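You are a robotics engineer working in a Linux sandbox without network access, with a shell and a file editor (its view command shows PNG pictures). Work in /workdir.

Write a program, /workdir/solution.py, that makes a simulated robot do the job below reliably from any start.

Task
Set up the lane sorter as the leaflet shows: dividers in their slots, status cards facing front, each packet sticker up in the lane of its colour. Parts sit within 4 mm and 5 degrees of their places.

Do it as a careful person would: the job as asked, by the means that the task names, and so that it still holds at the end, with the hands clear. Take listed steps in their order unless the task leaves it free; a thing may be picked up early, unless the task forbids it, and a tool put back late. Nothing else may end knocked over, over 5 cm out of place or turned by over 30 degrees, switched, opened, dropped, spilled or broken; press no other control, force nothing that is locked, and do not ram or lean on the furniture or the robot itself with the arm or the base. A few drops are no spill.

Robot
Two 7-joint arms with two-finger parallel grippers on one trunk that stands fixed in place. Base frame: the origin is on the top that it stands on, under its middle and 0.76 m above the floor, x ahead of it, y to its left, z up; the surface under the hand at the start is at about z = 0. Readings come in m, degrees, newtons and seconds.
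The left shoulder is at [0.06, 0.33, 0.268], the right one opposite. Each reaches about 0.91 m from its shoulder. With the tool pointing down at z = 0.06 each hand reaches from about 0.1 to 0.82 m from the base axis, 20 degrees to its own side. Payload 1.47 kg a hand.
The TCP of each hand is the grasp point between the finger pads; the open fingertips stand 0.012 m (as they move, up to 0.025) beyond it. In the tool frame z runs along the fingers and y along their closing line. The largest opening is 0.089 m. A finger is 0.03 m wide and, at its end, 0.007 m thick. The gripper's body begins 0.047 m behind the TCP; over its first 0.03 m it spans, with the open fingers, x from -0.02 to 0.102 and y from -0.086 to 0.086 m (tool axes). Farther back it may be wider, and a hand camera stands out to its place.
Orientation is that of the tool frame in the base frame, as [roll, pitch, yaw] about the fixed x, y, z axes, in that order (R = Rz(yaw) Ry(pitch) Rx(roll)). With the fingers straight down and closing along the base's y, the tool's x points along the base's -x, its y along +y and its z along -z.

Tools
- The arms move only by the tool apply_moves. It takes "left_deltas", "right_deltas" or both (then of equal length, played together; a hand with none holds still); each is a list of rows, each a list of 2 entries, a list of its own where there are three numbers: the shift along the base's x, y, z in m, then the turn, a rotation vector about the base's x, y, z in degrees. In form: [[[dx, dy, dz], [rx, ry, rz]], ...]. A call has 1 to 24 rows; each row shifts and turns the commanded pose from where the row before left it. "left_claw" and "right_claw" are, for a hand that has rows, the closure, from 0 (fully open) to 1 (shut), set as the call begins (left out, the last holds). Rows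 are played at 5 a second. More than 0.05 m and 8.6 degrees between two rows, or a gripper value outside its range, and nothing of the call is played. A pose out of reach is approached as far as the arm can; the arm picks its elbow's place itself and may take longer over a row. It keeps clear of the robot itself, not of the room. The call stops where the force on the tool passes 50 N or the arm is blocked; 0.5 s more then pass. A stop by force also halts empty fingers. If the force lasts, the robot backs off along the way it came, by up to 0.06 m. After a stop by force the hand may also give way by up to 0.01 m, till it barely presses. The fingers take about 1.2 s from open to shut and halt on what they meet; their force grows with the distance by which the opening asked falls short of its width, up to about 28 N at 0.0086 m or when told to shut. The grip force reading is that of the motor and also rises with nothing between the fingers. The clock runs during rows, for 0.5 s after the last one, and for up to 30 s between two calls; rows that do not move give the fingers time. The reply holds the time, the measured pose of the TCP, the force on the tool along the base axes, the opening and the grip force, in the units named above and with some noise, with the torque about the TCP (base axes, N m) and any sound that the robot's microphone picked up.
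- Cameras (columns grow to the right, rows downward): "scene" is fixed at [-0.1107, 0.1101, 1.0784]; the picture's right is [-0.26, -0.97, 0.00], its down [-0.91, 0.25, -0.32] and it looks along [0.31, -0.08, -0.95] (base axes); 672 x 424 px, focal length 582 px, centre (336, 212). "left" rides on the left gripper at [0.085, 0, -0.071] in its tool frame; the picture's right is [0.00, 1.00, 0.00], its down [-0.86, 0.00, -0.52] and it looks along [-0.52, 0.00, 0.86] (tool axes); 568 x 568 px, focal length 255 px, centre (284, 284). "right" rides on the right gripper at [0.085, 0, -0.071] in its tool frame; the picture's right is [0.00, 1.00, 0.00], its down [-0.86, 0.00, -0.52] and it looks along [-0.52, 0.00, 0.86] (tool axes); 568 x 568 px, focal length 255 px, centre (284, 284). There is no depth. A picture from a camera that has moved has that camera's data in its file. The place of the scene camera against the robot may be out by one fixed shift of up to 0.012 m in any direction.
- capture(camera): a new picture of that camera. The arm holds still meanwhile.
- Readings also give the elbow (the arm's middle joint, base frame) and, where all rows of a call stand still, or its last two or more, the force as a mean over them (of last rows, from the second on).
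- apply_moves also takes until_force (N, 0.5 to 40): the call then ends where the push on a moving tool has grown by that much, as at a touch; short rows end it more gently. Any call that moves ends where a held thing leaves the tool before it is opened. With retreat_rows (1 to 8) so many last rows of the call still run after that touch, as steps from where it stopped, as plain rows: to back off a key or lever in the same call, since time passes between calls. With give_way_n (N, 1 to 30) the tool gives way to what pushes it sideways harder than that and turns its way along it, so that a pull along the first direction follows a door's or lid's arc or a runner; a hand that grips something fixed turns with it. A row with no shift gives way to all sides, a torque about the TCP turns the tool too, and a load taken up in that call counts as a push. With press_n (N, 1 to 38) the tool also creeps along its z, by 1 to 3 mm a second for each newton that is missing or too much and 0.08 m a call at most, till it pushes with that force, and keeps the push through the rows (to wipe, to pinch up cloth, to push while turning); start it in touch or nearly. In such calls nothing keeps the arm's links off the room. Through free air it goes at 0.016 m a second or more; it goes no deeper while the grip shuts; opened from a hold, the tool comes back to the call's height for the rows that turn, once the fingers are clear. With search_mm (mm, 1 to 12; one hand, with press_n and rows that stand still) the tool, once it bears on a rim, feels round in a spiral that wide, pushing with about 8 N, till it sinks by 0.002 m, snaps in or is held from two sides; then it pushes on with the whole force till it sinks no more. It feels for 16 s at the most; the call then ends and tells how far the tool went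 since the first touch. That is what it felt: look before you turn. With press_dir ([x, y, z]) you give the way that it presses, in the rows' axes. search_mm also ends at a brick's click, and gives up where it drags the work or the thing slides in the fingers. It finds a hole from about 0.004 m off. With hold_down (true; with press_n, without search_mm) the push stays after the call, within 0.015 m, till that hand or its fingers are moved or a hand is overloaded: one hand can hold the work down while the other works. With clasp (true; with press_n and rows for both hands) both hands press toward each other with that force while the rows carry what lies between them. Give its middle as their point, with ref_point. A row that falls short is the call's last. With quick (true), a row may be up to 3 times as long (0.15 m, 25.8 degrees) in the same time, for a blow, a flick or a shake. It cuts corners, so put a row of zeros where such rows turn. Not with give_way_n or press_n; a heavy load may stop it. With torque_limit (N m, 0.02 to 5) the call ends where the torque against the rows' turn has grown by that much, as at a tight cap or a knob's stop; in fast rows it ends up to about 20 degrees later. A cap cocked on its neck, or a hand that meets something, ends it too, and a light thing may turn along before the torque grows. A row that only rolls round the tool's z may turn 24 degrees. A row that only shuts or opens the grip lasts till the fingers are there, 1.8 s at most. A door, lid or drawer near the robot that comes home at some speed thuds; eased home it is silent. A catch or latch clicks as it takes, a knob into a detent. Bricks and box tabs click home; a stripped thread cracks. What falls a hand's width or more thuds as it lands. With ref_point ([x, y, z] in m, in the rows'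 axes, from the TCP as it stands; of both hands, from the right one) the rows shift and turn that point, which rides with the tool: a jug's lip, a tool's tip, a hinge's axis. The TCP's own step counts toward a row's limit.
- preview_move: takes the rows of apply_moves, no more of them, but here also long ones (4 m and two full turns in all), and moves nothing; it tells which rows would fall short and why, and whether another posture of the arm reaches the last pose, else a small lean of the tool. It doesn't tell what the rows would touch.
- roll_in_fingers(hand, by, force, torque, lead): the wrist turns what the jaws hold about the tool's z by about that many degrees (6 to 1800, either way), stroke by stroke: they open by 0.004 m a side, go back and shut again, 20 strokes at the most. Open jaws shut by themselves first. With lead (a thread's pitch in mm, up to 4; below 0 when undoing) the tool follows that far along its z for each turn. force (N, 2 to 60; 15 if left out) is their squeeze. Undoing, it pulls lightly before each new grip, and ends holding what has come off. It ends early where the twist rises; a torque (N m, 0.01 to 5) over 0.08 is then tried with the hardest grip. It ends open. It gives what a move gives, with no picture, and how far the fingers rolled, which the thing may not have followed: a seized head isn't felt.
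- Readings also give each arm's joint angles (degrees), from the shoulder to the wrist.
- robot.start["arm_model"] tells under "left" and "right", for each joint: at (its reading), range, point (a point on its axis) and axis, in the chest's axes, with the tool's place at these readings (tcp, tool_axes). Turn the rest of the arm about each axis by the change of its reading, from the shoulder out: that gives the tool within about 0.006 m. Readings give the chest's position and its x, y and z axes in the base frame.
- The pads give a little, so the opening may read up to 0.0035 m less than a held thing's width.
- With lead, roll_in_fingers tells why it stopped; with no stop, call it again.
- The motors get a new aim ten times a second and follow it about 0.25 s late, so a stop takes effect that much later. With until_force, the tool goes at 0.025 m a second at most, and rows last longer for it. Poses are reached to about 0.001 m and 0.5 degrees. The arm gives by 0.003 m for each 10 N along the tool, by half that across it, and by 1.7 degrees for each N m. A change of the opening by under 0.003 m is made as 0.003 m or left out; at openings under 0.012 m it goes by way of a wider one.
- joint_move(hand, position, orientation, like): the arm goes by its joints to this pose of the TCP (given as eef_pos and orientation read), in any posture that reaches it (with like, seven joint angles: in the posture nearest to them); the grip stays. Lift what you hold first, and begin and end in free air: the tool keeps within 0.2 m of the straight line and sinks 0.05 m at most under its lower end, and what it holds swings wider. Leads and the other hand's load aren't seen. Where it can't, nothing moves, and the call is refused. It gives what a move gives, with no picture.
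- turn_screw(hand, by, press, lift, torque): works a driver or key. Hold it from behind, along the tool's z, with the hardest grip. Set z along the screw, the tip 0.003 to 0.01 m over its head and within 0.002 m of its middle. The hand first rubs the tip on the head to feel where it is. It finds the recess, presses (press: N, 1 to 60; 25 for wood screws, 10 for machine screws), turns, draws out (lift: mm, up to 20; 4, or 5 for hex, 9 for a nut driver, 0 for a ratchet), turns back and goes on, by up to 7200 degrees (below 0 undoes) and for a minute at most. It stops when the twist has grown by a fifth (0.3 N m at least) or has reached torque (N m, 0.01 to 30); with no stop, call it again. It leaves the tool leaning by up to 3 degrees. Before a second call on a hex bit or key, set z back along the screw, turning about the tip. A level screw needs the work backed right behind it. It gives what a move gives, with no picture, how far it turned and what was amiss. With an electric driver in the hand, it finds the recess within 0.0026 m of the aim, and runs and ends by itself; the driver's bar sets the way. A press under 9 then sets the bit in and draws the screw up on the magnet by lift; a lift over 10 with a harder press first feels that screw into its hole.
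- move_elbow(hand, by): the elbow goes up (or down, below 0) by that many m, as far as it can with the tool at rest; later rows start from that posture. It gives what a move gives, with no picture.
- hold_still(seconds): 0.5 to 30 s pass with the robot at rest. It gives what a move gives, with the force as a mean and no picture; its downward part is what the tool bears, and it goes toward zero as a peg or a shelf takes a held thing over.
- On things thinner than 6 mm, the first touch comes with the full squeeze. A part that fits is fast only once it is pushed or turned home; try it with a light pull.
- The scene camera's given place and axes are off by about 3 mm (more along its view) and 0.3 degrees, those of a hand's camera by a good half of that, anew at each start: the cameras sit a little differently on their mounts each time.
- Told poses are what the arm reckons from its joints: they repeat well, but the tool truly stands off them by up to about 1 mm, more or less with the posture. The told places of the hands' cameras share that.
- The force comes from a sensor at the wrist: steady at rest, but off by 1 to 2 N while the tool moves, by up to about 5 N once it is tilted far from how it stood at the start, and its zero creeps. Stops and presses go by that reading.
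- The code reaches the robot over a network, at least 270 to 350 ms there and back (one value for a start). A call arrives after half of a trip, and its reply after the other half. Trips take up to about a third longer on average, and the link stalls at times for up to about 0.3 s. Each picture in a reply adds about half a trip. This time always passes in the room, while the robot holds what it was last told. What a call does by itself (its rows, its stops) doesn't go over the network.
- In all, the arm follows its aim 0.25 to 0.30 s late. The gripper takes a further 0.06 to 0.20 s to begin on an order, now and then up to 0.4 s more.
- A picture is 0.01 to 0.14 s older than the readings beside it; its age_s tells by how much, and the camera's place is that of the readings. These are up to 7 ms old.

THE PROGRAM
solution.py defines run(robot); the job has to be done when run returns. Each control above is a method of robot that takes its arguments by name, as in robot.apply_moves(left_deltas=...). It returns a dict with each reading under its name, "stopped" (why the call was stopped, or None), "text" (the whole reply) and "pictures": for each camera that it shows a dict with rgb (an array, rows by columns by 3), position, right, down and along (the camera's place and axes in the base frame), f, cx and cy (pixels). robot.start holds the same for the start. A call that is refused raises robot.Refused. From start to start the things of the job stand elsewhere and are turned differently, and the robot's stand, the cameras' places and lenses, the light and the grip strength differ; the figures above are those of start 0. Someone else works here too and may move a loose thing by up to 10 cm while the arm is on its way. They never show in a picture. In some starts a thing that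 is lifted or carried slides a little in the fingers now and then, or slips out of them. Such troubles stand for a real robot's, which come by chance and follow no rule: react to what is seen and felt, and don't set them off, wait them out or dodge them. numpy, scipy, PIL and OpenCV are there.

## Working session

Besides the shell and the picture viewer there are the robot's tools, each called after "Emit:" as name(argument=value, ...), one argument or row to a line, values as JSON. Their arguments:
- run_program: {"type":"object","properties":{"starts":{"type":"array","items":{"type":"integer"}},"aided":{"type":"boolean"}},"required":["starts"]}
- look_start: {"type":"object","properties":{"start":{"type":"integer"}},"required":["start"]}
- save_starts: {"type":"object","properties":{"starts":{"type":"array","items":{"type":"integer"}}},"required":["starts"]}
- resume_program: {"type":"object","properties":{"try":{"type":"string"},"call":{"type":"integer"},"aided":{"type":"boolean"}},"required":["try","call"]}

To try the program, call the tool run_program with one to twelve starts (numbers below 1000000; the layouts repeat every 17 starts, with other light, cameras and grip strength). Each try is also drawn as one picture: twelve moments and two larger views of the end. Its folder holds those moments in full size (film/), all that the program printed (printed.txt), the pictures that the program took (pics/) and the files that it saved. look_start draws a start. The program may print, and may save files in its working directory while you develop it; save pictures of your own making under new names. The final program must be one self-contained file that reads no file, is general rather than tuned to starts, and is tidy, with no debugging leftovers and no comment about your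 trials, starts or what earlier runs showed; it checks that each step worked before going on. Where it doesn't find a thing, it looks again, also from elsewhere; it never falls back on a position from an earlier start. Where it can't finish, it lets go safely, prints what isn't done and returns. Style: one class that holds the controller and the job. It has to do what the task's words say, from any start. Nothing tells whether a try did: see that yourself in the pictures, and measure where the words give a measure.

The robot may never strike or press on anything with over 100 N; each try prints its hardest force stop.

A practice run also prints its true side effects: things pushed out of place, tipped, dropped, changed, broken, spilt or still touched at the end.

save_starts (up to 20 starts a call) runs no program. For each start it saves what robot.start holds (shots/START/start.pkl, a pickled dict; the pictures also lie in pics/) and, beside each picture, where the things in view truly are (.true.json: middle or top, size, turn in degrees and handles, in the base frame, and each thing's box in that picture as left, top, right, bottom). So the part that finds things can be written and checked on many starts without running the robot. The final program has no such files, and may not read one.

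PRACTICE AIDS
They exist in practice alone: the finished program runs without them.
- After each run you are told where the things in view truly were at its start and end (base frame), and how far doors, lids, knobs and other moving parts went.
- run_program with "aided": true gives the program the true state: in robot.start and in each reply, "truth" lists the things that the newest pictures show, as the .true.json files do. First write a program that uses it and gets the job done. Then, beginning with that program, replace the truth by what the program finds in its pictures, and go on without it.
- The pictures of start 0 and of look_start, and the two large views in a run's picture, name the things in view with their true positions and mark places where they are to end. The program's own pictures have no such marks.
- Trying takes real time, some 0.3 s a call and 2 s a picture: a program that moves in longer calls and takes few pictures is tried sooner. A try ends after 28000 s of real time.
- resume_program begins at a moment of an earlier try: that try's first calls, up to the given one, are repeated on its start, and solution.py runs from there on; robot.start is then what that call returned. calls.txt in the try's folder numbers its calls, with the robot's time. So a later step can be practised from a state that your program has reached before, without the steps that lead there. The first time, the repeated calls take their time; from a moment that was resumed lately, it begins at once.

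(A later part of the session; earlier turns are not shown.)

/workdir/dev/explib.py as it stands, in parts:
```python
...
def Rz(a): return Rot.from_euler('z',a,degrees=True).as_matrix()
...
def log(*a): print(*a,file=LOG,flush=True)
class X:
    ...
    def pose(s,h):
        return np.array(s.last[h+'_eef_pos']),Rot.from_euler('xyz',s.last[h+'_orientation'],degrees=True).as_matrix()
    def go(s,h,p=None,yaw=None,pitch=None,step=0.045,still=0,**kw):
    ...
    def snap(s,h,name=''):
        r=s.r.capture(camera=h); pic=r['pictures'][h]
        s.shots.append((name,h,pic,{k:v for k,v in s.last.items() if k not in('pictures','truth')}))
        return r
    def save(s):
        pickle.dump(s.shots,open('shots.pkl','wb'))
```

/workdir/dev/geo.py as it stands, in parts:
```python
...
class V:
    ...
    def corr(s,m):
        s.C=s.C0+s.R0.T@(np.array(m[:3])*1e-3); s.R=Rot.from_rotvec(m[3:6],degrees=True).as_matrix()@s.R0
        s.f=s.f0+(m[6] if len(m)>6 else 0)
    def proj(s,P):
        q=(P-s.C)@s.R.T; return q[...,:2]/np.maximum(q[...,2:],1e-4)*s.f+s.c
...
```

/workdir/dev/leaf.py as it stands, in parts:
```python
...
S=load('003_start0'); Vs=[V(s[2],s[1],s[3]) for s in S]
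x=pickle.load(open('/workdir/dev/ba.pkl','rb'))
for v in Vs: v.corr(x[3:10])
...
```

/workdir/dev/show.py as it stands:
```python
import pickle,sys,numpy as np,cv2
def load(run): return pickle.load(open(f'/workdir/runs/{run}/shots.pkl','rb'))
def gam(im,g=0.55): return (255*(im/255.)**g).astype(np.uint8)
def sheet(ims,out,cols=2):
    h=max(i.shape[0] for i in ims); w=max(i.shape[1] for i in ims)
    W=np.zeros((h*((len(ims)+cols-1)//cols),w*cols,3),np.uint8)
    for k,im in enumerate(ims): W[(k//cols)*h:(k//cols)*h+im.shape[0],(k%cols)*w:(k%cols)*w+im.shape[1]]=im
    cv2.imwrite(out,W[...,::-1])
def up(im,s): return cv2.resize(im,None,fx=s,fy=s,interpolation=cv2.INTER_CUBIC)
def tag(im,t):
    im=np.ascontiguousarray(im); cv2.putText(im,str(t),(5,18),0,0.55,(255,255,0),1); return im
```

View /workdir/view/a.png

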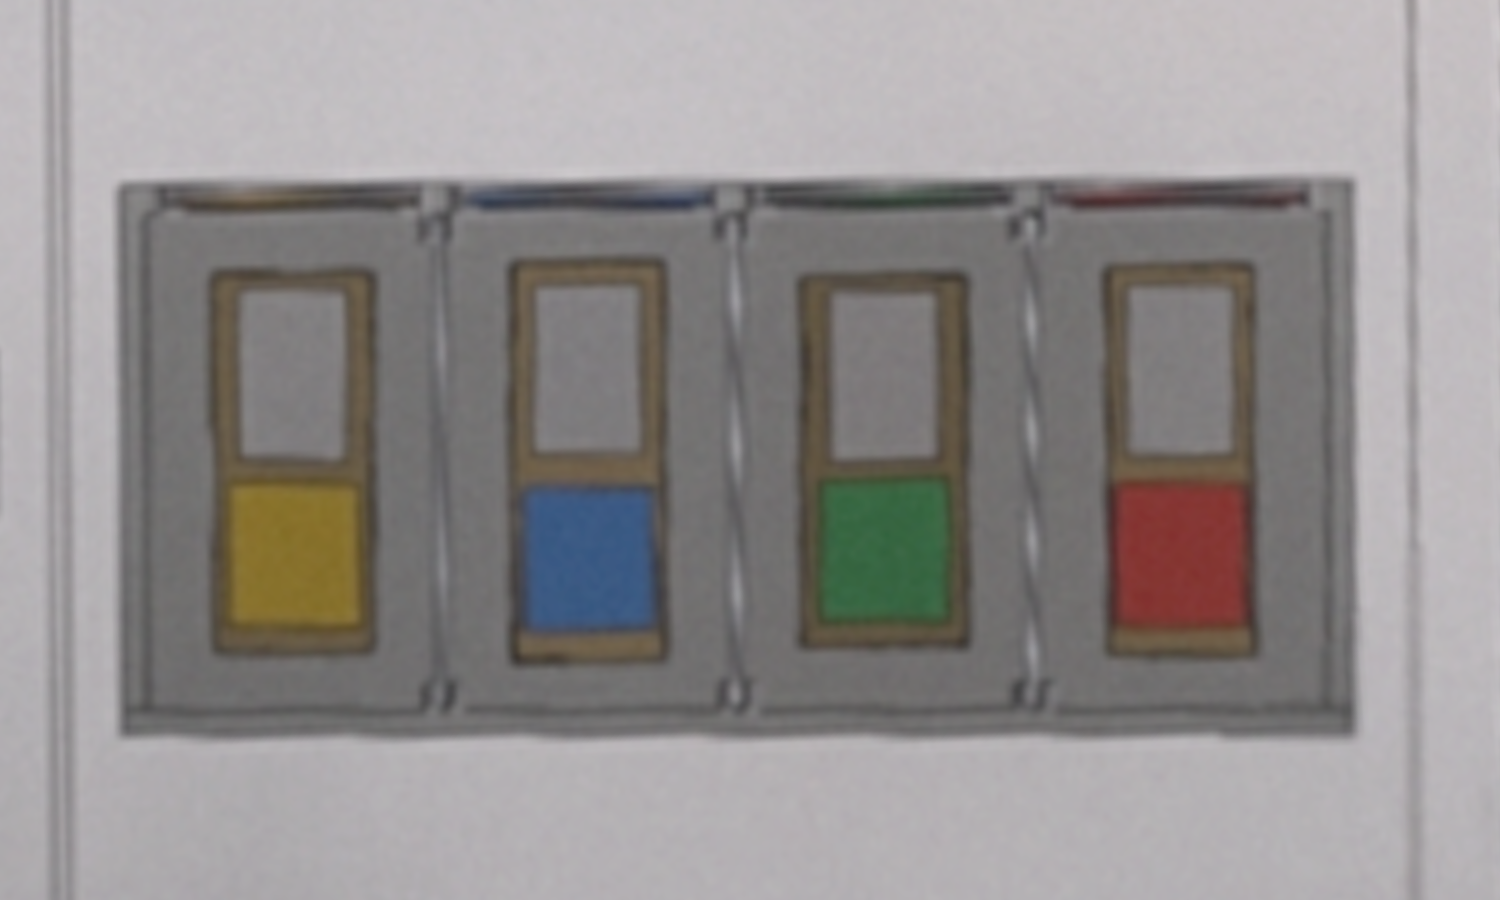

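```bash
cd /workdir; cat dev/explib.py > solution.py; cat >> solution.py <<'E'
def run(robot):
    x=X(robot)
    T={ (t['name'],i):t for i,t in enumerate(robot.start['truth'])}
    psi=-1.89; c=np.array([0.19717,-0.02136,0])
    W=lambda p: c+Rz(psi)@np.array(p)
    def sync(h): x.cmd[h]=x.pose(h)
    def settle(h,p):
        for i in range(3):
            sync(h)
            if np.linalg.norm(x.cmd[h][0]-p)<0.0005: break
            x.go(h,p,still=1)
    def claw(h,gap): x.go(h,None,**{h+'_claw':float(np.clip(1-gap/0.089,0,1))})
    def truth(r,n): log([ (t['name'],t['centre'],t['yaw'],t['tilt']) for t in r['truth'] if n in t['name']])
    x.go('right',[0.28,-0.25,0.22],-30)
    h='left'
    x.go(h,[0.3,0.321,0.16],0); x.snap(h,'pre')
    claw(h,0.025); x.snap(h,'pre25')
    x.go(h,[0.3,0.321,0.09]); settle(h,[0.3,0.321,0.076]); x.snap(h,'at')
    claw(h,0); x.snap(h,'held0')
    x.go(h,[0.3,0.321,0.12],step=0.01); x.go(h,[0.3,0.321,0.19]); truth(x.snap(h,'held'),'short')
    x.go(h,W([-0.002,0,0.19]),psi); x.go(h,W([-0.002,0,0.15])); settle(h,W([-0.002,0,0.15])); truth(x.snap(h,'hover'),'short')
    x.go(h,W([-0.002,0,0.131]),until_force=4); settle(h,W([0,0,0.131])); x.snap(h,'hover2')
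    sync(h); x.go(h,W([0,0,0.075]),step=0.005,until_force=5); x.go(h,None,still=3); truth(x.snap(h,'in'),'short')
    claw(h,0.02); x.go(h,W([0,0,0.16])); truth(x.snap(h,'after'),'short')
    # card
    x.go(h,[0.325,0.247,0.2],90); x.go(h,[0.325,0.247,0.15]); x.snap(h,'cardpre')
    x.go(h,[0.325,0.247,0.09]); settle(h,[0.325,0.247,0.073]); claw(h,0); x.snap(h,'cardheld0')
    x.go(h,[0.325,0.247,0.11],step=0.01); x.go(h,[0.325,0.247,0.21]); truth(x.snap(h,'cardheld'),'red status')
    x.go('right',[0.3,-0.4,0.25],-30)
    x.go(h,W([0.085,-0.1425,0.21]),psi+90); settle(h,W([0.085,-0.1425,0.18])); truth(x.snap(h,'cardhover'),'red status')
    sync(h); x.go(h,W([0.085,-0.1425,0.134]),step=0.005,until_force=5); x.go(h,None,still=3); truth(x.snap(h,'cardin'),'red status')
    claw(h,0.02); x.go(h,W([0.085,-0.1425,0.21])); truth(x.snap(h,'after'),'red status')
    x.go(h,[0.3,0.3,0.25],90)
    # packet
    h='right'
    x.go(h,[0.249,-0.438,0.17],7); x.snap(h,'pk')
    x.go(h,[0.393,-0.333,0.17],7); x.snap(h,'pk')
    claw(h,0.068); x.go(h,[0.393,-0.333,0.06]); settle(h,[0.393,-0.333,0.048]); x.snap(h,'pkat')
    claw(h,0.050); claw(h,0.046);claw(h,0.043); x.snap(h,'pkheld0')
    x.go(h,[0.393,-0.333,0.1],step=0.01); x.go(h,[0.393,-0.333,0.21],still=3); truth(x.snap(h,'pkheld'),'red-st')
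    x.go(h,W([0,-0.1425,0.21]),psi); settle(h,W([0,-0.1425,0.14])); truth(x.snap(h,'pkhover'),'red-st')
    sync(h); x.go(h,W([0,-0.1425,0.053]),step=0.005,until_force=4); x.go(h,None,still=3); truth(x.snap(h,'pkin'),'red-st')
    claw(h,0.058); x.go(h,W([0,-0.1425,0.17])); truth(x.snap(h,'after'),'red-st')
    x.save()
E
```

```text
(no output)
```

Emit:
run_program(
  starts=[0],
  aided=true,
)

```text
start 0: the program ran to its end; ended at 106 s after 77 calls; force stops 0; side effects: none; picture: runs/005_start0/film.png
truly, at the start (base frame, m): lane sorter base middle [0.199, -0.021, 0.053], turned -92.0 degrees; short lane divider middle [0.301, 0.411, 0.042], turned -90.0 degrees; short lane divider middle [0.3, 0.366, 0.042], turned -90.0 degrees; short lane divider middle [0.3, 0.321, 0.042], turned -90.0 degrees; yellow status card middle [0.275, 0.248, 0.039], turned -90.0 degrees; blue status card middle [0.375, 0.247, 0.039], turned -90.0 degrees; green status card middle [0.225, 0.248, 0.039], turned -90.0 degrees; red status card middle [0.325, 0.247, 0.039], turned -90.0 degrees; yellow-stickered packet middle [0.404, -0.418, 0.024], turned -83.0 degrees; blue-stickered packet middle [0.238, -0.353, 0.02], turned -83.0 degrees; green-stickered packet middle [0.249, -0.438, 0.022], turned -83.0 degrees; red-stickered packet middle [0.393, -0.333, 0.027], turned -83.0 degrees; lane sorter leaflet middle [0.504, -0.038, 0.133], turned -92.0 degrees; divider rack middle [0.3, 0.316, 0.014], turned -90.0 degrees; status card middle [0.602, 0.378, 0.033], turned -91.0 degrees; left end divider middle [0.445, 0.494, 0.045], turned -91.0 degrees
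truly, at the end (base frame, m): lane sorter base middle [0.199, -0.021, 0.053], turned -92.0 degrees; short lane divider middle [0.301, 0.411, 0.042], turned -90.0 degrees; short lane divider middle [0.3, 0.366, 0.042], turned -90.0 degrees; short lane divider middle [0.197, -0.021, 0.047], turned -92.0 degrees; yellow status card middle [0.275, 0.248, 0.039], turned -90.0 degrees; blue status card middle [0.375, 0.247, 0.039], turned -90.0 degrees; green status card middle [0.225, 0.248, 0.039], turned -90.0 degrees; red status card middle [0.279, -0.166, 0.105], turned -92.0 degrees; yellow-stickered packet middle [0.404, -0.418, 0.024], turned -83.0 degrees; blue-stickered packet middle [0.238, -0.353, 0.02], turned -83.0 degrees; green-stickered packet middle [0.249, -0.438, 0.022], turned -83.0 degrees; red-stickered packet middle [0.192, -0.163, 0.037], turned -92.0 degrees; divider rack middle [0.3, 0.316, 0.014], turned -90.0 degrees; packet tray middle [0.321, -0.386, 0.007], turned -83.0 degrees; left end divider middle [0.445, 0.494, 0.045], turned -91.0 degrees; lane sorter leaflet middle [0.504, -0.038, 0.133], turned -92.0 degrees
```

```bash
cd /workdir; cut -c1-330 runs/005_start0/log.txt | sed 's/  */ /g; s/q \[[^]]*\]//; s/\] \[[-0-9. ]*\]  *F/] F/' ; python3 - <<'E'
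import sys; sys.path.insert(0,'/workdir/dev')
from show import *
S=load('005_start0')
print([(i,s[0]) for i,s in enumerate(S)])
sheet([tag(up(gam(S[i][2]['rgb'],0.8)[:490][::-1,::-1],1.0),f'{i} {S[i][0]}') for i in (1,4,5,7,8,9,12,13,15)],'/workdir/view/a.png',3)
sheet([tag(up(gam(S[i][2]['rgb'],0.8)[:490][::-1,::-1],1.0),f'{i} {S[i][0]}') for i in (16,17,18,20,21,23)],'/workdir/view/b.png',3)
E
```

```text
right t 1.9 [ 0.28 -0.25 0.22] [-30. 0.] err [-0.1 0.4 0.2] F [0.3, -0.1, 0.0] gap 0.0887 0.2 
left t 3.5 [0.3 0.321 0.16 ] [0. 0.] err [-0.5 0.1 -0.7] F [-0.1, 0.0, 0.1] gap 0.0887 0.1 
left t 6.1 [0.3 0.321 0.16 ] [0. 0.] err [ 0. 0.1 -0.2] F [0.0, 0.1, 0.1] gap 0.0245 0.1 
left t 7.9 [0.3 0.321 0.09 ] [0. 0.] err [-0.7 -0.5 0. ] F [0.0, -0.1, -0.1] gap 0.0245 0.0 
left t 9.1 [0.3 0.321 0.076] [0. 0.] err [ 0.3 0. -0.3] F [0.1, 0.0, 0.1] gap 0.0245 0.1 
left t 11.2 [0.3 0.321 0.076] [0. 0.] err [ 0. -0.2 0.1] F [0.4, -0.6, 0.2] gap 0.0027 24.9 
left t 13.6 [0.3 0.321 0.12 ] [0. 0.] err [-0.4 0.5 0.4] F [0.1, 0.1, -0.2] gap 0.0027 24.7 
left t 14.8 [0.3 0.321 0.19 ] [0. 0.] err [-0.5 -0.1 0.4] F [0.2, 0.0, -0.4] gap 0.0027 25.3 
[('short lane divider', [0.301, 0.411, 0.042], -90.0, 0), ('short lane divider', [0.3, 0.366, 0.042], -90.0, 0), ('short lane divider', [0.3, 0.321, 0.156], -90.0, 0)]
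left t 17.9 [ 0.195 -0.021 0.19 ] [-1.89 0. ] err [-0.9 0.2 0.1] F [0.1, 0.1, -0.4] gap 0.0027 25.4 
left t 19.0 [ 0.195 -0.021 0.15 ] [-1.89 0. ] err [-0.2 0.5 1.1] F [0.0, 0.4, -0.1] gap 0.0027 24.8 
left t 20.3 [ 0.195 -0.021 0.15 ] [-1.89 0. ] err [ 0.2 0.2 -0.4] F [0.1, 0.1, -0.2] gap 0.0027 25.0 
left t 21.5 [ 0.195 -0.021 0.15 ] [-1.89 0. ] err [ 0.2 0.2 -0.4] F [0.0, -0.1, -0.2] gap 0.0027 24.9 
left t 22.8 [ 0.195 -0.021 0.15 ] [-1.89 0. ] err [ 0. -1. 0.1] F [0.0, 0.1, -0.2] gap 0.0027 25.0 
[('short lane divider', [0.301, 0.411, 0.042], -90.0, 0), ('short lane divider', [0.3, 0.366, 0.042], -90.0, 0), ('short lane divider', [0.195, -0.022, 0.116], -92.0, 0)]
left t 24.9 [ 0.195 -0.021 0.131] [-1.89 0. ] err [-0.3 -0.6 0.2] F [0.0, 0.1, -0.3] gap 0.0027 24.8 
left t 26.1 [ 0.197 -0.021 0.131] [-1.89 0. ] err [ 0.1 -0. -0.2] F [0.0, -0.1, -0.4] gap 0.0027 25.3 
STOP stopped in row 12 (left hand): the force on the tool changed by as much as was asked; the commanded pose now lies on the row's line, as far along as the tool got
left t 30.1 [ 0.197 -0.021 0.075] [-1.89 0. ] err [ 0.2 -0.2 5.5] F [-0.1, 0.4, 2.0] gap 0.0027 24.8 ["stopped in row 12 (left hand): the force on the tool changed by as much as was asked; the commanded pose now lies on the row's line, as far along as the tool
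left t 31.7 [ 0.197 -0.022 0.08 ] [-2. 0.] err [ 0.1 -0.1 0. ] F [0.1, 0.5, 0.8] gap 0.0027 24.8 
[('short lane divider', [0.301, 0.411, 0.042], -90.0, 0), ('short lane divider', [0.3, 0.366, 0.042], -90.0, 0), ('short lane divider', [0.198, -0.021, 0.047], -92.0, 0)]
left t 33.7 [ 0.197 -0.022 0.08 ] [-2. 0.] err [ 0. -0.1 0. ] F [0.1, 0.0, -0.1] gap 0.02 0.0 
left t 34.9 [ 0.197 -0.021 0.16 ] [-2. 0.] err [0.1 0.4 0.2] F [0.2, -0.1, -0.1] gap 0.02 0.1 
[('short lane divider', [0.301, 0.411, 0.042], -90.0, 0), ('short lane divider', [0.3, 0.366, 0.042], -90.0, 0), ('short lane divider', [0.197, -0.021, 0.047], -92.0, 0)]
left t 38.7 [0.325 0.247 0.2 ] [90. 0.] err [0.2 0.6 0. ] F [0.2, 0.0, 0.0] gap 0.02 0.1 
left t 40.0 [0.325 0.247 0.15 ] [90. 0.] err [ 0.2 0.6 -0.6] F [0.2, 0.0, 0.3] gap 0.02 0.0 
left t 41.7 [0.325 0.247 0.09 ] [90. 0.] err [ 0.4 0.7 -0.5] F [0.5, 0.0, 0.3] gap 0.02 0.0 
left t 43.0 [0.325 0.247 0.073] [90. 0.] err [ 0.3 0.3 -0.1] F [0.1, 0.1, 0.0] gap 0.02 0.1 
left t 44.0 [0.325 0.247 0.073] [90. 0.] err [-0.1 0. 0. ] F [0.1, 0.0, -0.1] gap 0.002 21.7 
left t 46.2 [0.325 0.247 0.11 ] [90. 0.] err [-0.3 -0.2 0.3] F [0.1, -0.1, -0.1] gap 0.002 24.1 
left t 47.6 [0.325 0.247 0.21 ] [90. 0.] err [-0.6 -0.6 0.4] F [0.2, -0.2, -0.1] gap 0.002 24.1 
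[('red status card', [0.324, 0.247, 0.176], -90.0, 0)]
right t 49.8 [ 0.3 -0.4 0.25] [-30. 0.] err [ 0.1 -0.1 -0.3] F [0.8, -0.4, -0.2] gap 0.0887 0.0 
left t 53.5 [ 0.277 -0.167 0.21 ] [88.11 0. ] err [-0.6 -0. 0.7] F [0.1, 0.0, 0.0] gap 0.002 24.1 
left t 55.5 [ 0.277 -0.167 0.18 ] [88.11 0. ] err [ 0.4 -1.3 -0.1] F [0.1, 0.1, -0.1] gap 0.002 24.2 
left t 56.8 [ 0.277 -0.167 0.18 ] [88.11 0. ] err [-0.2 0.7 0. ] F [0.3, 0.0, -0.3] gap 0.002 24.6 
left t 58.0 [ 0.277 -0.167 0.18 ] [88.11 0. ] err [-0.5 -0.4 -0.3] F [0.2, 0.2, -0.2] gap 0.002 24.2 
[('red status card', [0.277, -0.166, 0.146], -92.0, 0)]
STOP stopped in row 10 (left hand): the force on the tool changed by as much as was asked; the commanded pose now lies on the row's line, as far along as the tool got
left t 61.6 [ 0.277 -0.167 0.134] [88.11 0. ] err [ 1.2 -0.2 4.6] F [-0.1, 0.1, 0.6] gap 0.002 24.2 ["stopped in row 10 (left hand): the force on the tool changed by as much as was asked; the commanded pose now lies on the row's line, as far along as the tool got
left t 63.3 [ 0.279 -0.167 0.139] [87.9 0. ] err [ 0. -0.1 0.1] F [0.1, 0.2, 0.3] gap 0.002 24.0 
[('red status card', [0.279, -0.166, 0.105], -92.0, 0)]
left t 65.3 [ 0.279 -0.167 0.139] [87.9 0. ] err [ 0.1 -0.1 0. ] F [0.2, 0.2, 0.1] gap 0.02 0.1 
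left t 66.5 [ 0.277 -0.167 0.21 ] [87.9 0. ] err [-1.1 0.4 -0.3] F [0.1, 0.0, -0.1] gap 0.02 0.0 
[('red status card', [0.279, -0.166, 0.105], -92.0, 0)]
left t 70.2 [0.3 0.3 0.25] [90. 0.] err [-0.3 -0.9 -0.5] F [0.2, 0.0, 0.0] gap 0.02 0.0 
right t 72.2 [ 0.249 -0.438 0.17 ] [7. 0.] err [0.2 1. 0.3] F [0.0, -0.3, -0.1] gap 0.0887 0.1 
right t 74.4 [ 0.393 -0.333 0.17 ] [7. 0.] err [0.4 0.2 0. ] F [0.3, 0.1, -0.2] gap 0.0887 0.1 
right t 76.3 [ 0.393 -0.333 0.17 ] [7. 0.] err [ 0.1 -0.2 0.3] F [0.2, 0.0, 0.0] gap 0.068 0.0 
right t 77.8 [ 0.393 -0.333 0.06 ] [7. 0.] err [ 0.2 -0.4 0.4] F [0.2, -0.5, 0.2] gap 0.068 0.1 
right t 79.0 [ 0.393 -0.333 0.048] [7. 0.] err [-0.2 1. -0.8] F [-0.2, -0.2, -0.1] gap 0.068 0.0 
right t 80.3 [ 0.393 -0.333 0.048] [7. 0.] err [-0.5 -0.2 0.4] F [-0.1, -0.4, -0.1] gap 0.068 0.0 
right t 81.5 [ 0.393 -0.333 0.048] [7. 0.] err [ 0.6 -0.3 0.3] F [0.1, -0.2, -0.1] gap 0.068 0.1 
right t 83.5 [ 0.393 -0.333 0.048] [7. 0.] err [ 0.5 -0.3 0.2] F [0.0, -0.2, -0.2] gap 0.05 0.0 
right t 84.8 [ 0.393 -0.333 0.048] [7. 0.] err [ 0.5 -0.2 0.2] F [-0.1, 0.0, 0.0] gap 0.0475 4.6 
right t 86.0 [ 0.393 -0.333 0.048] [7. 0.] err [ 0.5 -0.3 0.3] F [-0.5, -0.3, 1.1] gap 0.0473 12.2 
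right t 88.6 [ 0.393 -0.333 0.1 ] [7. 0.] err [ 0.1 -0.1 -0.2] F [-0.1, -0.5, -1.2] gap 0.0473 12.2 
right t 90.6 [ 0.393 -0.333 0.21 ] [7. 0.] err [0.3 0.4 0.6] F [-0.1, -0.1, -0.9] gap 0.0473 12.3 
[('red-stickered packet', [0.392, -0.333, 0.189], -83.0, 0)]
right t 93.3 [ 0.192 -0.164 0.21 ] [-1.89 0. ] err [ 0.1 -0.3 0.2] F [0.3, -0.4, -1.1] gap 0.0473 12.8 
right t 94.8 [ 0.192 -0.164 0.14 ] [-1.89 0. ] err [-0.4 -0. 0.1] F [-0.1, -0.4, -1.0] gap 0.0473 12.1 
[('red-stickered packet', [0.191, -0.164, 0.119], -92.0, 0)]
STOP stopped in row 18 (right hand): the force on the tool changed by as much as was asked; the commanded pose now lies on the row's line, as far along as the tool got
right t 99.9 [ 0.192 -0.164 0.053] [-1.89 0. ] err [0.6 0.5 5.3] F [-0.2, -0.8, -1.0] gap 0.0473 12.3 ["stopped in row 18 (right hand): the force on the tool changed by as much as was asked; the commanded pose now lies on the row's line, as far along as the t
right t 101.6 [ 0.193 -0.163 0.058] [-1.9 0. ] err [ 0.2 -0.1 -0.1] F [0.0, -0.2, -0.3] gap 0.0473 12.3 
[('red-stickered packet', [0.192, -0.163, 0.037], -92.0, 0)]
right t 103.5 [ 0.193 -0.163 0.058] [-1.9 0. ] err [ 0.2 -0.1 -0.2] F [0.1, -0.5, -0.5] gap 0.058 0.2 
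right t 105.0 [ 0.192 -0.164 0.17 ] [-1.9 0. ] err [-0.4 -0.1 -1. ] F [0.1, -0.1, -0.6] gap 0.058 0.1 
[('red-stickered packet', [0.192, -0.163, 0.037], -92.0, 0)]
[(0, 'pre'), (1, 'pre25'), (2, 'at'), (3, 'held0'), (4, 'held'), (5, 'hover'), (6, 'hover2'), (7, 'in'), (8, 'after'), (9, 'cardpre'), (10, 'cardheld0'), (11, 'cardheld'), (12, 'cardhover'), (13, 'cardin'), (14, 'after'), (15, 'pk'), (16, 'pk'), (17, 'pkat'), (18, 'pkheld0'), (19, 'pkheld'), (20, 'pkhover'), (21, 'pkin'), (22, 'after')]Traceback (most recent call last):
  File "<stdin>", line 6, in <module>
IndexError: list index out of range
```

View /workdir/view/a.png

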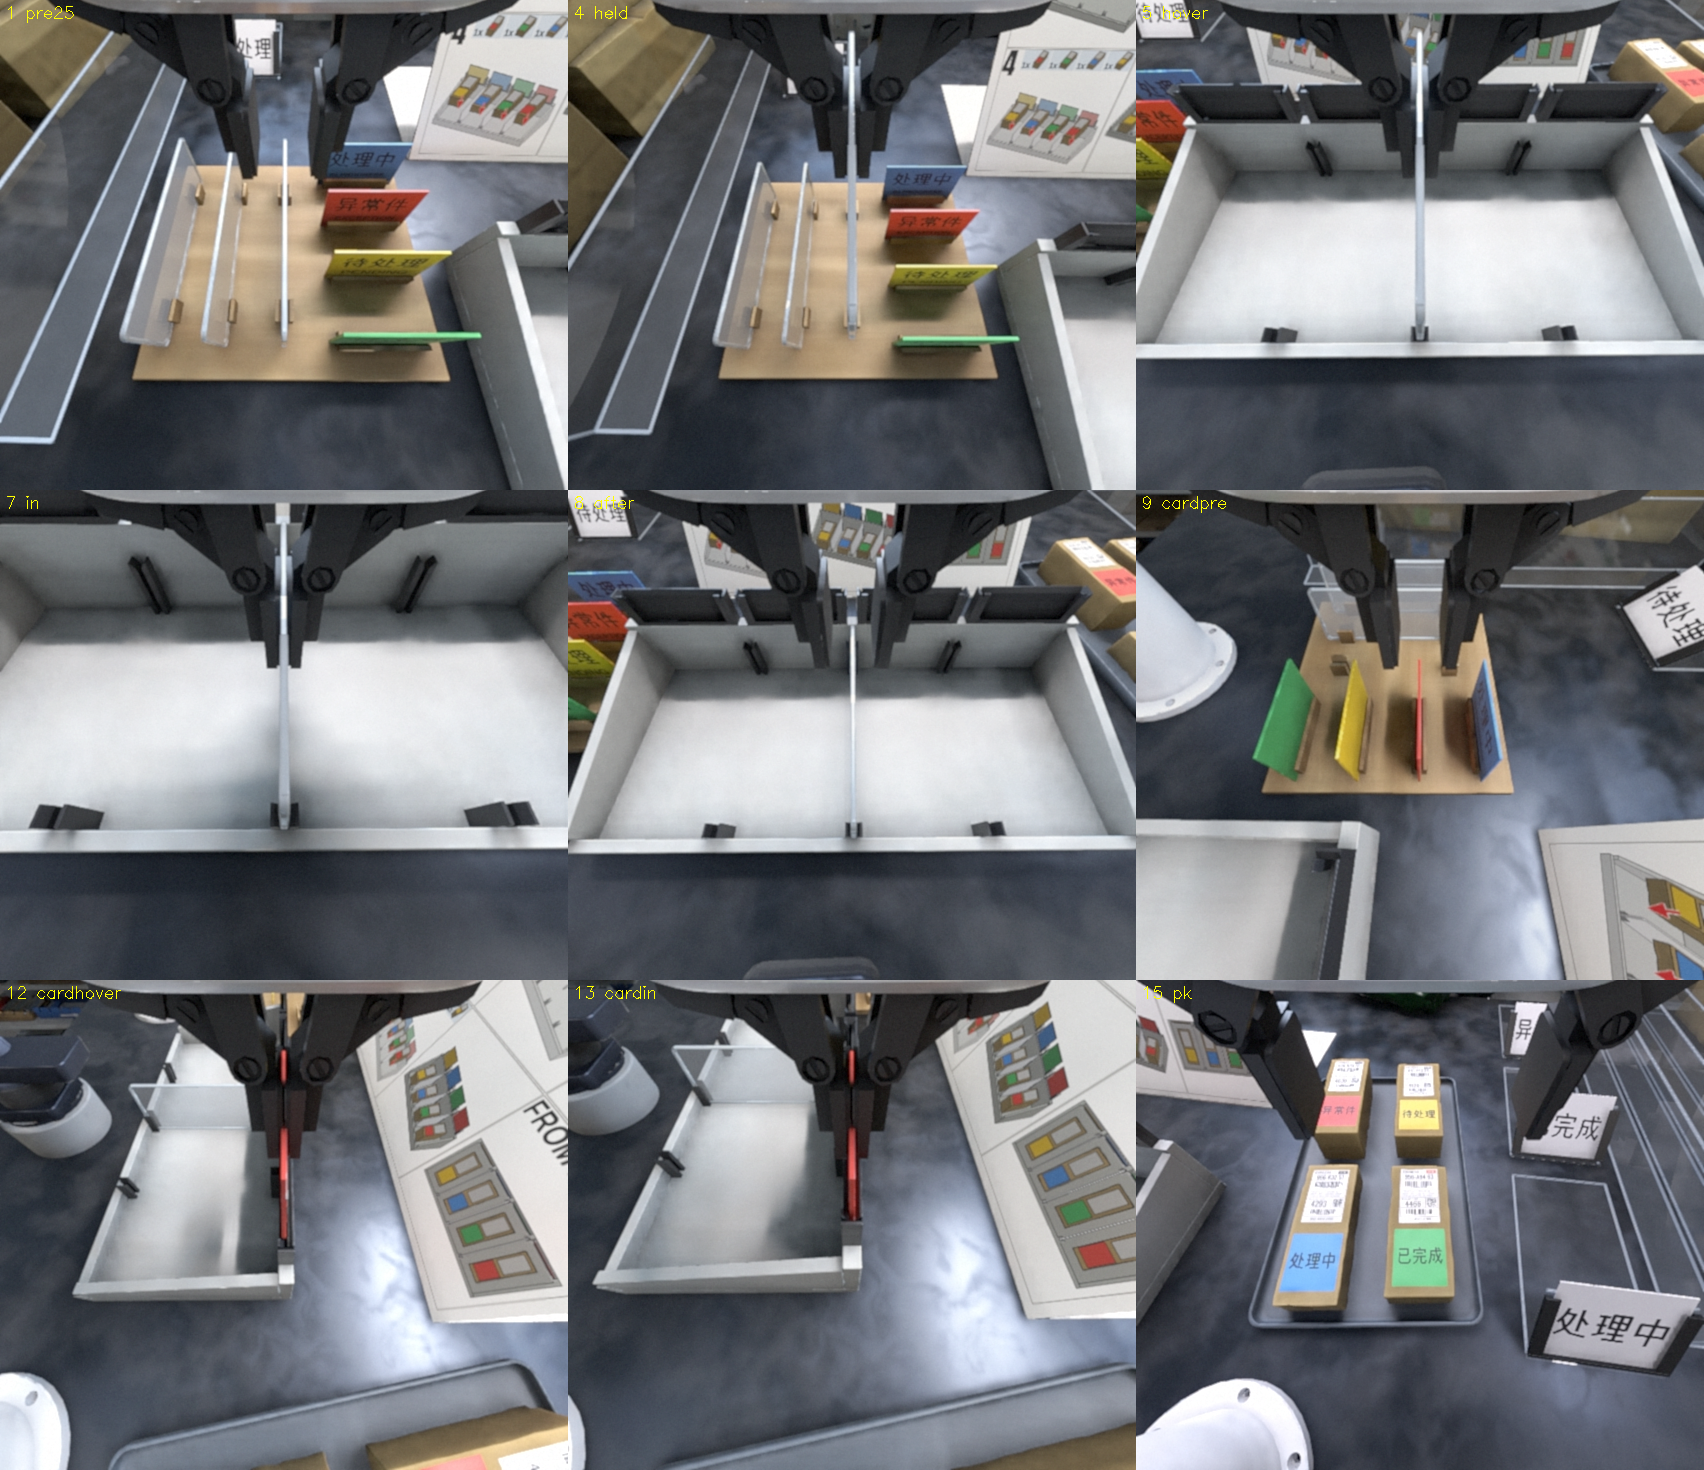

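View /workdir/view/b.png

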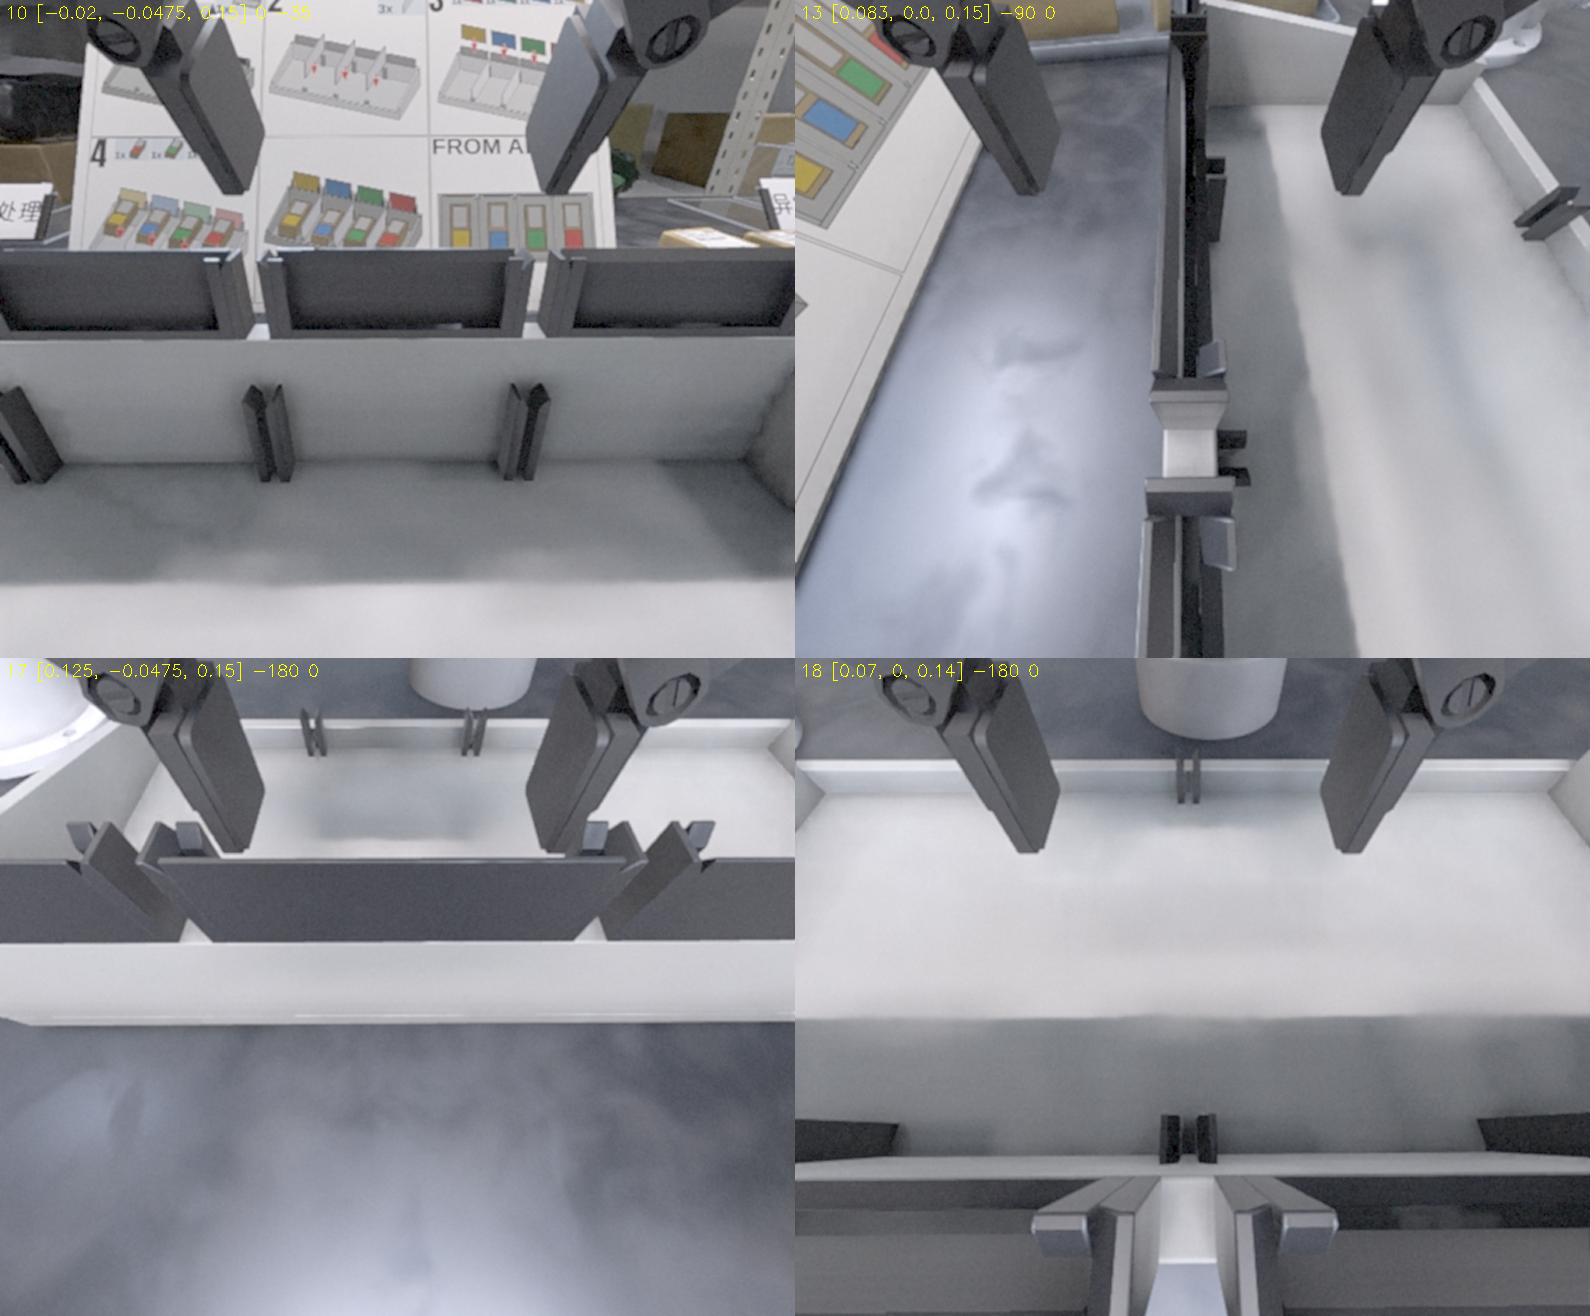

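```bash
cd /workdir; python3 - <<'E'
import sys; sys.path.insert(0,'/workdir/dev')
from show import *
S=load('005_start0')
for s in S: 
    h=s[1]; print(s[0],s[3][h+'_eef_pos'],s[3][h+'_joint angles'],s[3][h+'_elbow']) if s[0] in('pre','at','pk','pkat','pkin','in','cardin') else 0
sheet([tag(up(gam(S[i][2]['rgb'],0.8)[:490][::-1,::-1],.9),f'{i} {S[i][0]}') for i in (16,17,18,20,21,22)],'/workdir/view/b.png',3)
import json
th={}
for i in range(17):
    try: T=[x for c in ['scene','left','right'] for x in json.load(open(f'/workdir/shots/{i}/pics/000_{c}.true.json'))['things']]
    except: continue
    for x in T:
        if not any(w in x['name'] for w in ['lane','stickered','rack','tray','w status','e status','n status','d status']): th.setdefault(x['name'],set()).add((i,tuple(x['centre']),tuple(x['size'])))
for k,v in th.items(): print(k,sorted(v)[:3])
E
```

```text
pre [0.2995, 0.3211, 0.1593] [46.3, -59.1, -41.9, 163.1, -37.1, 72.0, -145.3] [-0.074, 0.521, 0.452]
at [0.3003, 0.321, 0.0757] [47.5, -46.4, -56.5, 169.9, -49.5, 52.5, -143.0] [-0.0379, 0.501, 0.491]
in [0.1975, -0.0217, 0.0805] [79.2, -2.3, -10.7, 147.1, -0.8, 35.1, -112.8] [0.077, 0.292, 0.563]
cardin [0.2786, -0.1669, 0.1387] [61.0, 19.3, 5.9, 107.3, -2.5, 53.6, -24.1] [0.126, 0.2, 0.5271]
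pk [0.2492, -0.437, 0.1703] [28.1, -78.4, -47.2, 162.9, -46.0, 90.2, -171.6] [-0.169, -0.4962, 0.362]
pk [0.3934, -0.3328, 0.17] [67.9, -48.4, -60.8, 145.5, -44.0, 70.5, -150.9] [0.0271, -0.534, 0.4822]
pkat [0.3936, -0.3333, 0.0483] [80.9, -38.7, -88.0, 152.1, -58.4, 47.3, -145.8] [0.0831, -0.5179, 0.498]
pkin [0.1933, -0.1634, 0.0582] [67.8, -36.7, -25.5, 178.5, -24.2, 38.1, -111.7] [0.0289, -0.465, 0.5309]
status card [(0, (0.602, 0.378, 0.033), (0.09, 0.068, 0.001)), (2, (0.602, 0.279, 0.033), (0.09, 0.068, 0.001)), (3, (0.652, 0.479, 0.033), (0.09, 0.068, 0.001))]
left end divider [(0, (0.445, 0.494, 0.045), (0.045, 0.56, 0.09)), (3, (0.495, 0.594, 0.045), (0.045, 0.56, 0.09)), (4, (0.495, 0.444, 0.045), (0.045, 0.56, 0.09))]
crumpled green bag [(1, (0.74, -0.334, 0.03), (0.19, 0.112, 0.06))]
pending sign stand [(11, (0.663, 0.377, 0.026), (0.104, 0.176, 0.052))]
tall carton [(15, (0.367, 0.845, 0.143), (0.25, 0.272, 0.285))]
```

View /workdir/view/b.png

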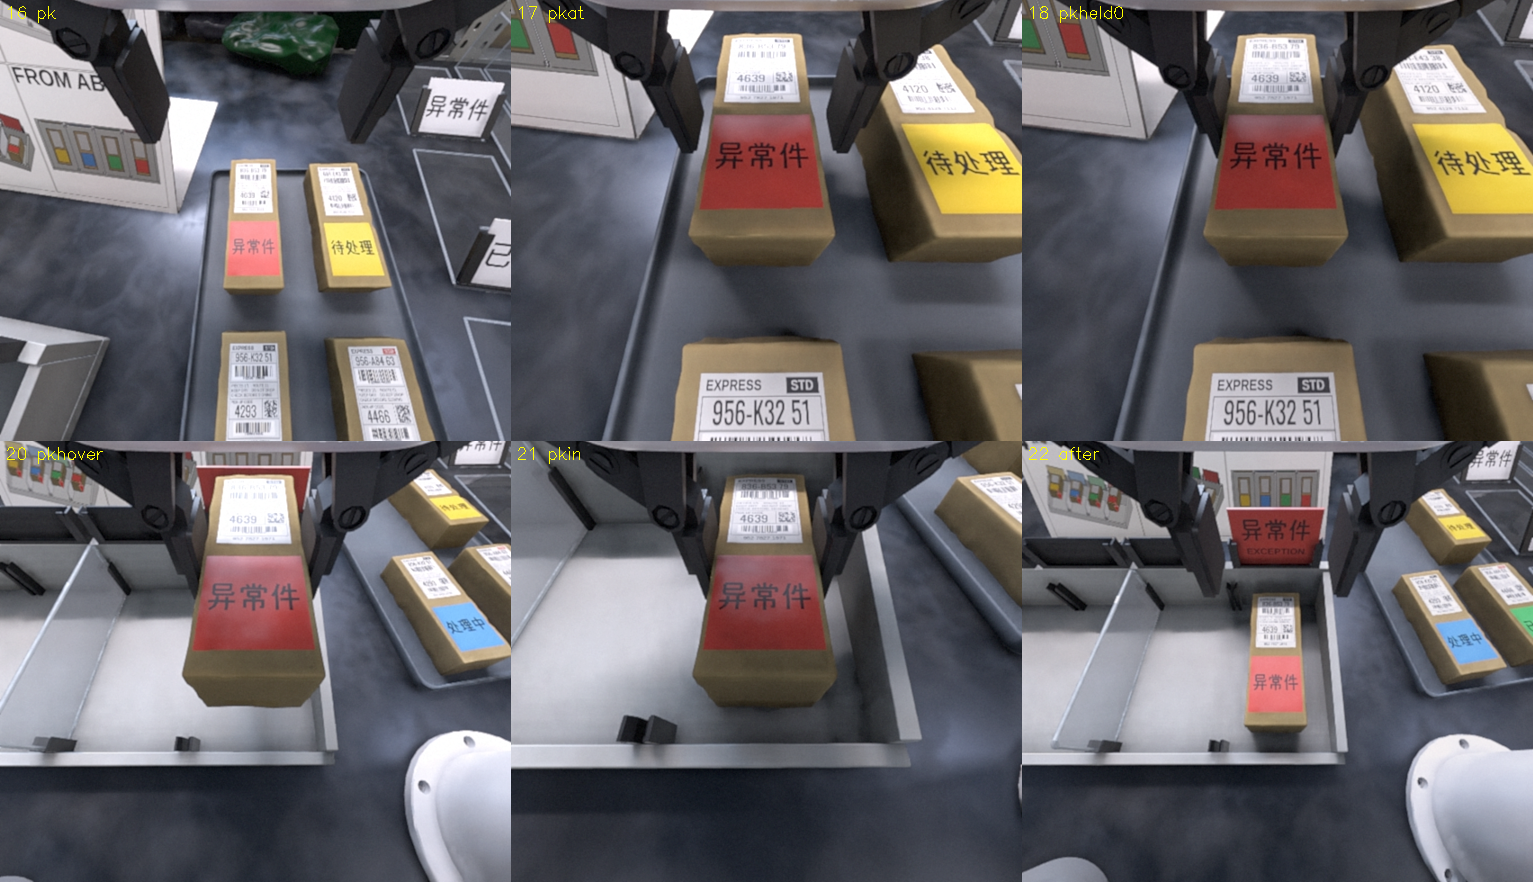

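```bash
cd /workdir; cat dev/explib.py > solution.py; cat >> solution.py <<'E'
def run(robot):
    x=X(robot)
    psi=-1.89; c=np.array([0.19717,-0.02136,0])
    W=lambda p: c+Rz(psi)@np.array(p)
    def sync(h): x.cmd[h]=x.pose(h)
    def claw(h,gap): x.go(h,None,**{h+'_claw':float(np.clip(1-gap/0.089,0,1))})
    def truth(r,n): log([ (t['name'],t['centre'],t['yaw'],t['tilt']) for t in r['truth'] if n in t['name']])
    x.go('right',[0.33,-0.36,0.25],-30)
    h='left'
    for k,(xr,y) in enumerate([(0.3,0.321),(0.3,0.366),(0.301,0.411)]):
        x.go(h,[xr,y,0.19],180,left_claw=0.75)
        x.go(h,[xr,y,0.076],still=2); claw(h,0)
        x.go(h,[xr,y,0.19],step=0.02)
        ys=0.095*(k-1)
        x.go(h,W([0.0,ys,0.19]),psi+180); x.go(h,W([0.0,ys,0.15]),still=2); x.snap(h,'hover')
        x.go(h,W([0,ys,0.075]),step=0.01,until_force=5); truth(x.snap(h,'in'),'short')
        claw(h,0.02); x.go(h,W([0,ys,0.19]))
    x.go(h,[0.36,0.38,0.25],90)
    h='right'
    x.go(h,W([0,-0.0475,0.14]),psi)
    for gap in (0.062,0.058,0.054,0.050,0.046):
        claw(h,gap); x.go(h,W([0,-0.0475,0.095]),still=2); x.snap(h,f'gap{gap}')
        x.go(h,W([0,-0.0475,0.04]),step=0.004,until_force=2)
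        x.go(h,W([0,-0.0475,0.10]))
    truth(x.snap(h,'end'),'short')
    x.go(h,W([0,-0.0475,0.2]))
    for gap in (0,0.012,0.035,0.075):
        claw(h,gap); x.snap(h,f'gap{gap}')
    x.save()
E
```

```text
(no output)
```

Emit:
run_program(
  starts=[0],
  aided=true,
)

```text
start 0: the program ran to its end; ended at 129 s after 71 calls; force stops 0; side effects: none; picture: runs/006_start0/film.png
truly, at the start (base frame, m): lane sorter base middle [0.199, -0.021, 0.053], turned -92.0 degrees; short lane divider middle [0.301, 0.411, 0.042], turned -90.0 degrees; short lane divider middle [0.3, 0.366, 0.042], turned -90.0 degrees; short lane divider middle [0.3, 0.321, 0.042], turned -90.0 degrees; yellow status card middle [0.275, 0.248, 0.039], turned -90.0 degrees; blue status card middle [0.375, 0.247, 0.039], turned -90.0 degrees; green status card middle [0.225, 0.248, 0.039], turned -90.0 degrees; red status card middle [0.325, 0.247, 0.039], turned -90.0 degrees; yellow-stickered packet middle [0.404, -0.418, 0.024], turned -83.0 degrees; blue-stickered packet middle [0.238, -0.353, 0.02], turned -83.0 degrees; green-stickered packet middle [0.249, -0.438, 0.022], turned -83.0 degrees; red-stickered packet middle [0.393, -0.333, 0.027], turned -83.0 degrees; lane sorter leaflet middle [0.504, -0.038, 0.133], turned -92.0 degrees; divider rack middle [0.3, 0.316, 0.014], turned -90.0 degrees; status card middle [0.602, 0.378, 0.033], turned -91.0 degrees; left end divider middle [0.445, 0.494, 0.045], turned -91.0 degrees
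truly, at the end (base frame, m): lane sorter base middle [0.199, -0.021, 0.053], turned -92.0 degrees; short lane divider middle [0.201, 0.073, 0.047], turned -92.0 degrees; short lane divider middle [0.199, -0.022, 0.047], turned -92.0 degrees; short lane divider middle [0.194, -0.116, 0.047], turned -92.0 degrees; yellow status card middle [0.275, 0.248, 0.039], turned -90.0 degrees; blue status card middle [0.375, 0.247, 0.039], turned -90.0 degrees; green status card middle [0.225, 0.248, 0.039], turned -90.0 degrees; red status card middle [0.325, 0.247, 0.039], turned -90.0 degrees; yellow-stickered packet middle [0.404, -0.418, 0.024], turned -83.0 degrees; blue-stickered packet middle [0.238, -0.353, 0.02], turned -83.0 degrees; green-stickered packet middle [0.249, -0.438, 0.022], turned -83.0 degrees; red-stickered packet middle [0.393, -0.333, 0.027], turned -83.0 degrees; divider rack middle [0.3, 0.316, 0.014], turned -90.0 degrees; left end divider middle [0.445, 0.494, 0.045], turned -91.0 degrees; lane sorter leaflet middle [0.504, -0.038, 0.133], turned -92.0 degrees; status card middle [0.602, 0.378, 0.033], turned -91.0 degrees
```

```bash
cd /workdir; sed 's/  */ /g; s/q \[[^]]*\]//; s/\] \[[-0-9. ]*\]  *F/] F/; s/\["stopped.*//' runs/006_start0/log.txt | grep -A1 STOP | grep -v '^--' | cut -c1-140; python3 - <<'E'
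import sys; sys.path.insert(0,'/workdir/dev')
from show import *; from geo import *
S=load('006_start0')
x=pickle.load(open('/workdir/dev/ba.pkl','rb'))
ims=[]
for i in (12,15,10,6):
    if i>=len(S): continue
    s=S[i]; v=V(s[2]); v.corr(x[3:10]); p=np.array(s[3]['right_eef_pos']); R=Rot.from_euler('xyz',s[3]['right_orientation'],degrees=True).as_matrix()
    sc=5; Z,Y=np.meshgrid(np.arange(-65,32,1/sc),np.arange(-10,90,1/sc),indexing='ij')
    P=np.stack([Z*0+16,Y,Z],-1)*1e-3; uv=v.proj(P@R.T+p).astype(np.float32)
    im=gam(cv2.remap(v.rgb,uv[...,0],uv[...,1],cv2.INTER_CUBIC),0.5).copy()
    for k in range(-60,31,10): cv2.line(im,(0,(k+65)*sc),(500,(k+65)*sc),(255,0,0)); cv2.putText(im,str(k),(2,(k+65)*sc-2),0,0.4,(255,255,0))
    for k in range(0,90,10): cv2.line(im,((k+10)*sc,0),((k+10)*sc,500),(255,0,0)); cv2.putText(im,str(k),((k+10)*sc,480),0,0.4,(255,255,0))
    ims.append(tag(im,f"{s[0]} {s[3]['right_finger_gap']}"))
sheet(ims,'/workdir/view/a.png',3)
E
```

```text
STOP stopped in row 8 (left hand): the force on the tool changed by as much as was asked; the commanded pose now lies on the row's line, as 
left t 24.7 [ 0.194 -0.116 0.075] [178.11 0. ] err [-1.6 -0.7 5.2] F [0.0, 0.4, 0.5] gap 0.0027 24.5 
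STOP stopped in row 8 (left hand): the force on the tool changed by as much as was asked; the commanded pose now lies on the row's line, as 
left t 45.1 [ 0.197 -0.021 0.075] [178.11 0. ] err [ 0.3 -0.2 6. ] F [0.0, 0.0, 0.7] gap 0.0027 24.4 
STOP stopped in row 8 (left hand): the force on the tool changed by as much as was asked; the commanded pose now lies on the row's line, as 
left t 66.1 [0.2 0.074 0.075] [178.11 0. ] err [ 0.7 -0.7 5.6] F [0.3, 0.5, 0.0] gap 0.0027 25.4 
STOP stopped in row 12 (right hand): the force on the tool changed by as much as was asked; the commanded pose now lies on the row's line, a
right t 84.1 [ 0.196 -0.069 0.04 ] [-1.89 0. ] err [-0.3 0.4 17.6] F [-0.3, -0.2, 0.2] gap 0.062 0.0 
STOP stopped in row 12 (right hand): the force on the tool changed by as much as was asked; the commanded pose now lies on the row's line, a
right t 92.0 [ 0.196 -0.069 0.04 ] [-1.6 0. ] err [-0. -0.3 16.3] F [0.1, 0.3, 1.2] gap 0.058 0.0 
STOP stopped in row 12 (right hand): the force on the tool changed by as much as was asked; the commanded pose now lies on the row's line, a
right t 99.9 [ 0.196 -0.069 0.04 ] [-1.59965093 0. ] err [ 0.1 0.3 14.7] F [-0.3, -0.5, 0.7] gap 0.054 0.0 
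STOP stopped in row 13 (right hand): the force on the tool changed by as much as was asked; the commanded pose now lies on the row's line, a
right t 108.0 [ 0.196 -0.069 0.04 ] [-1.60034907 0. ] err [ 0.2 0. 13.2] F [0.0, -0.3, 0.7] gap 0.05 0.3 
STOP stopped in row 13 (right hand): the force on the tool changed by as much as was asked; the commanded pose now lies on the row's line, a
right t 116.3 [ 0.196 -0.069 0.04 ] [-1.6 0. ] err [ 0.1 -0.5 12.1] F [0.1, 0.2, 0.1] gap 0.0455 0.0 
```

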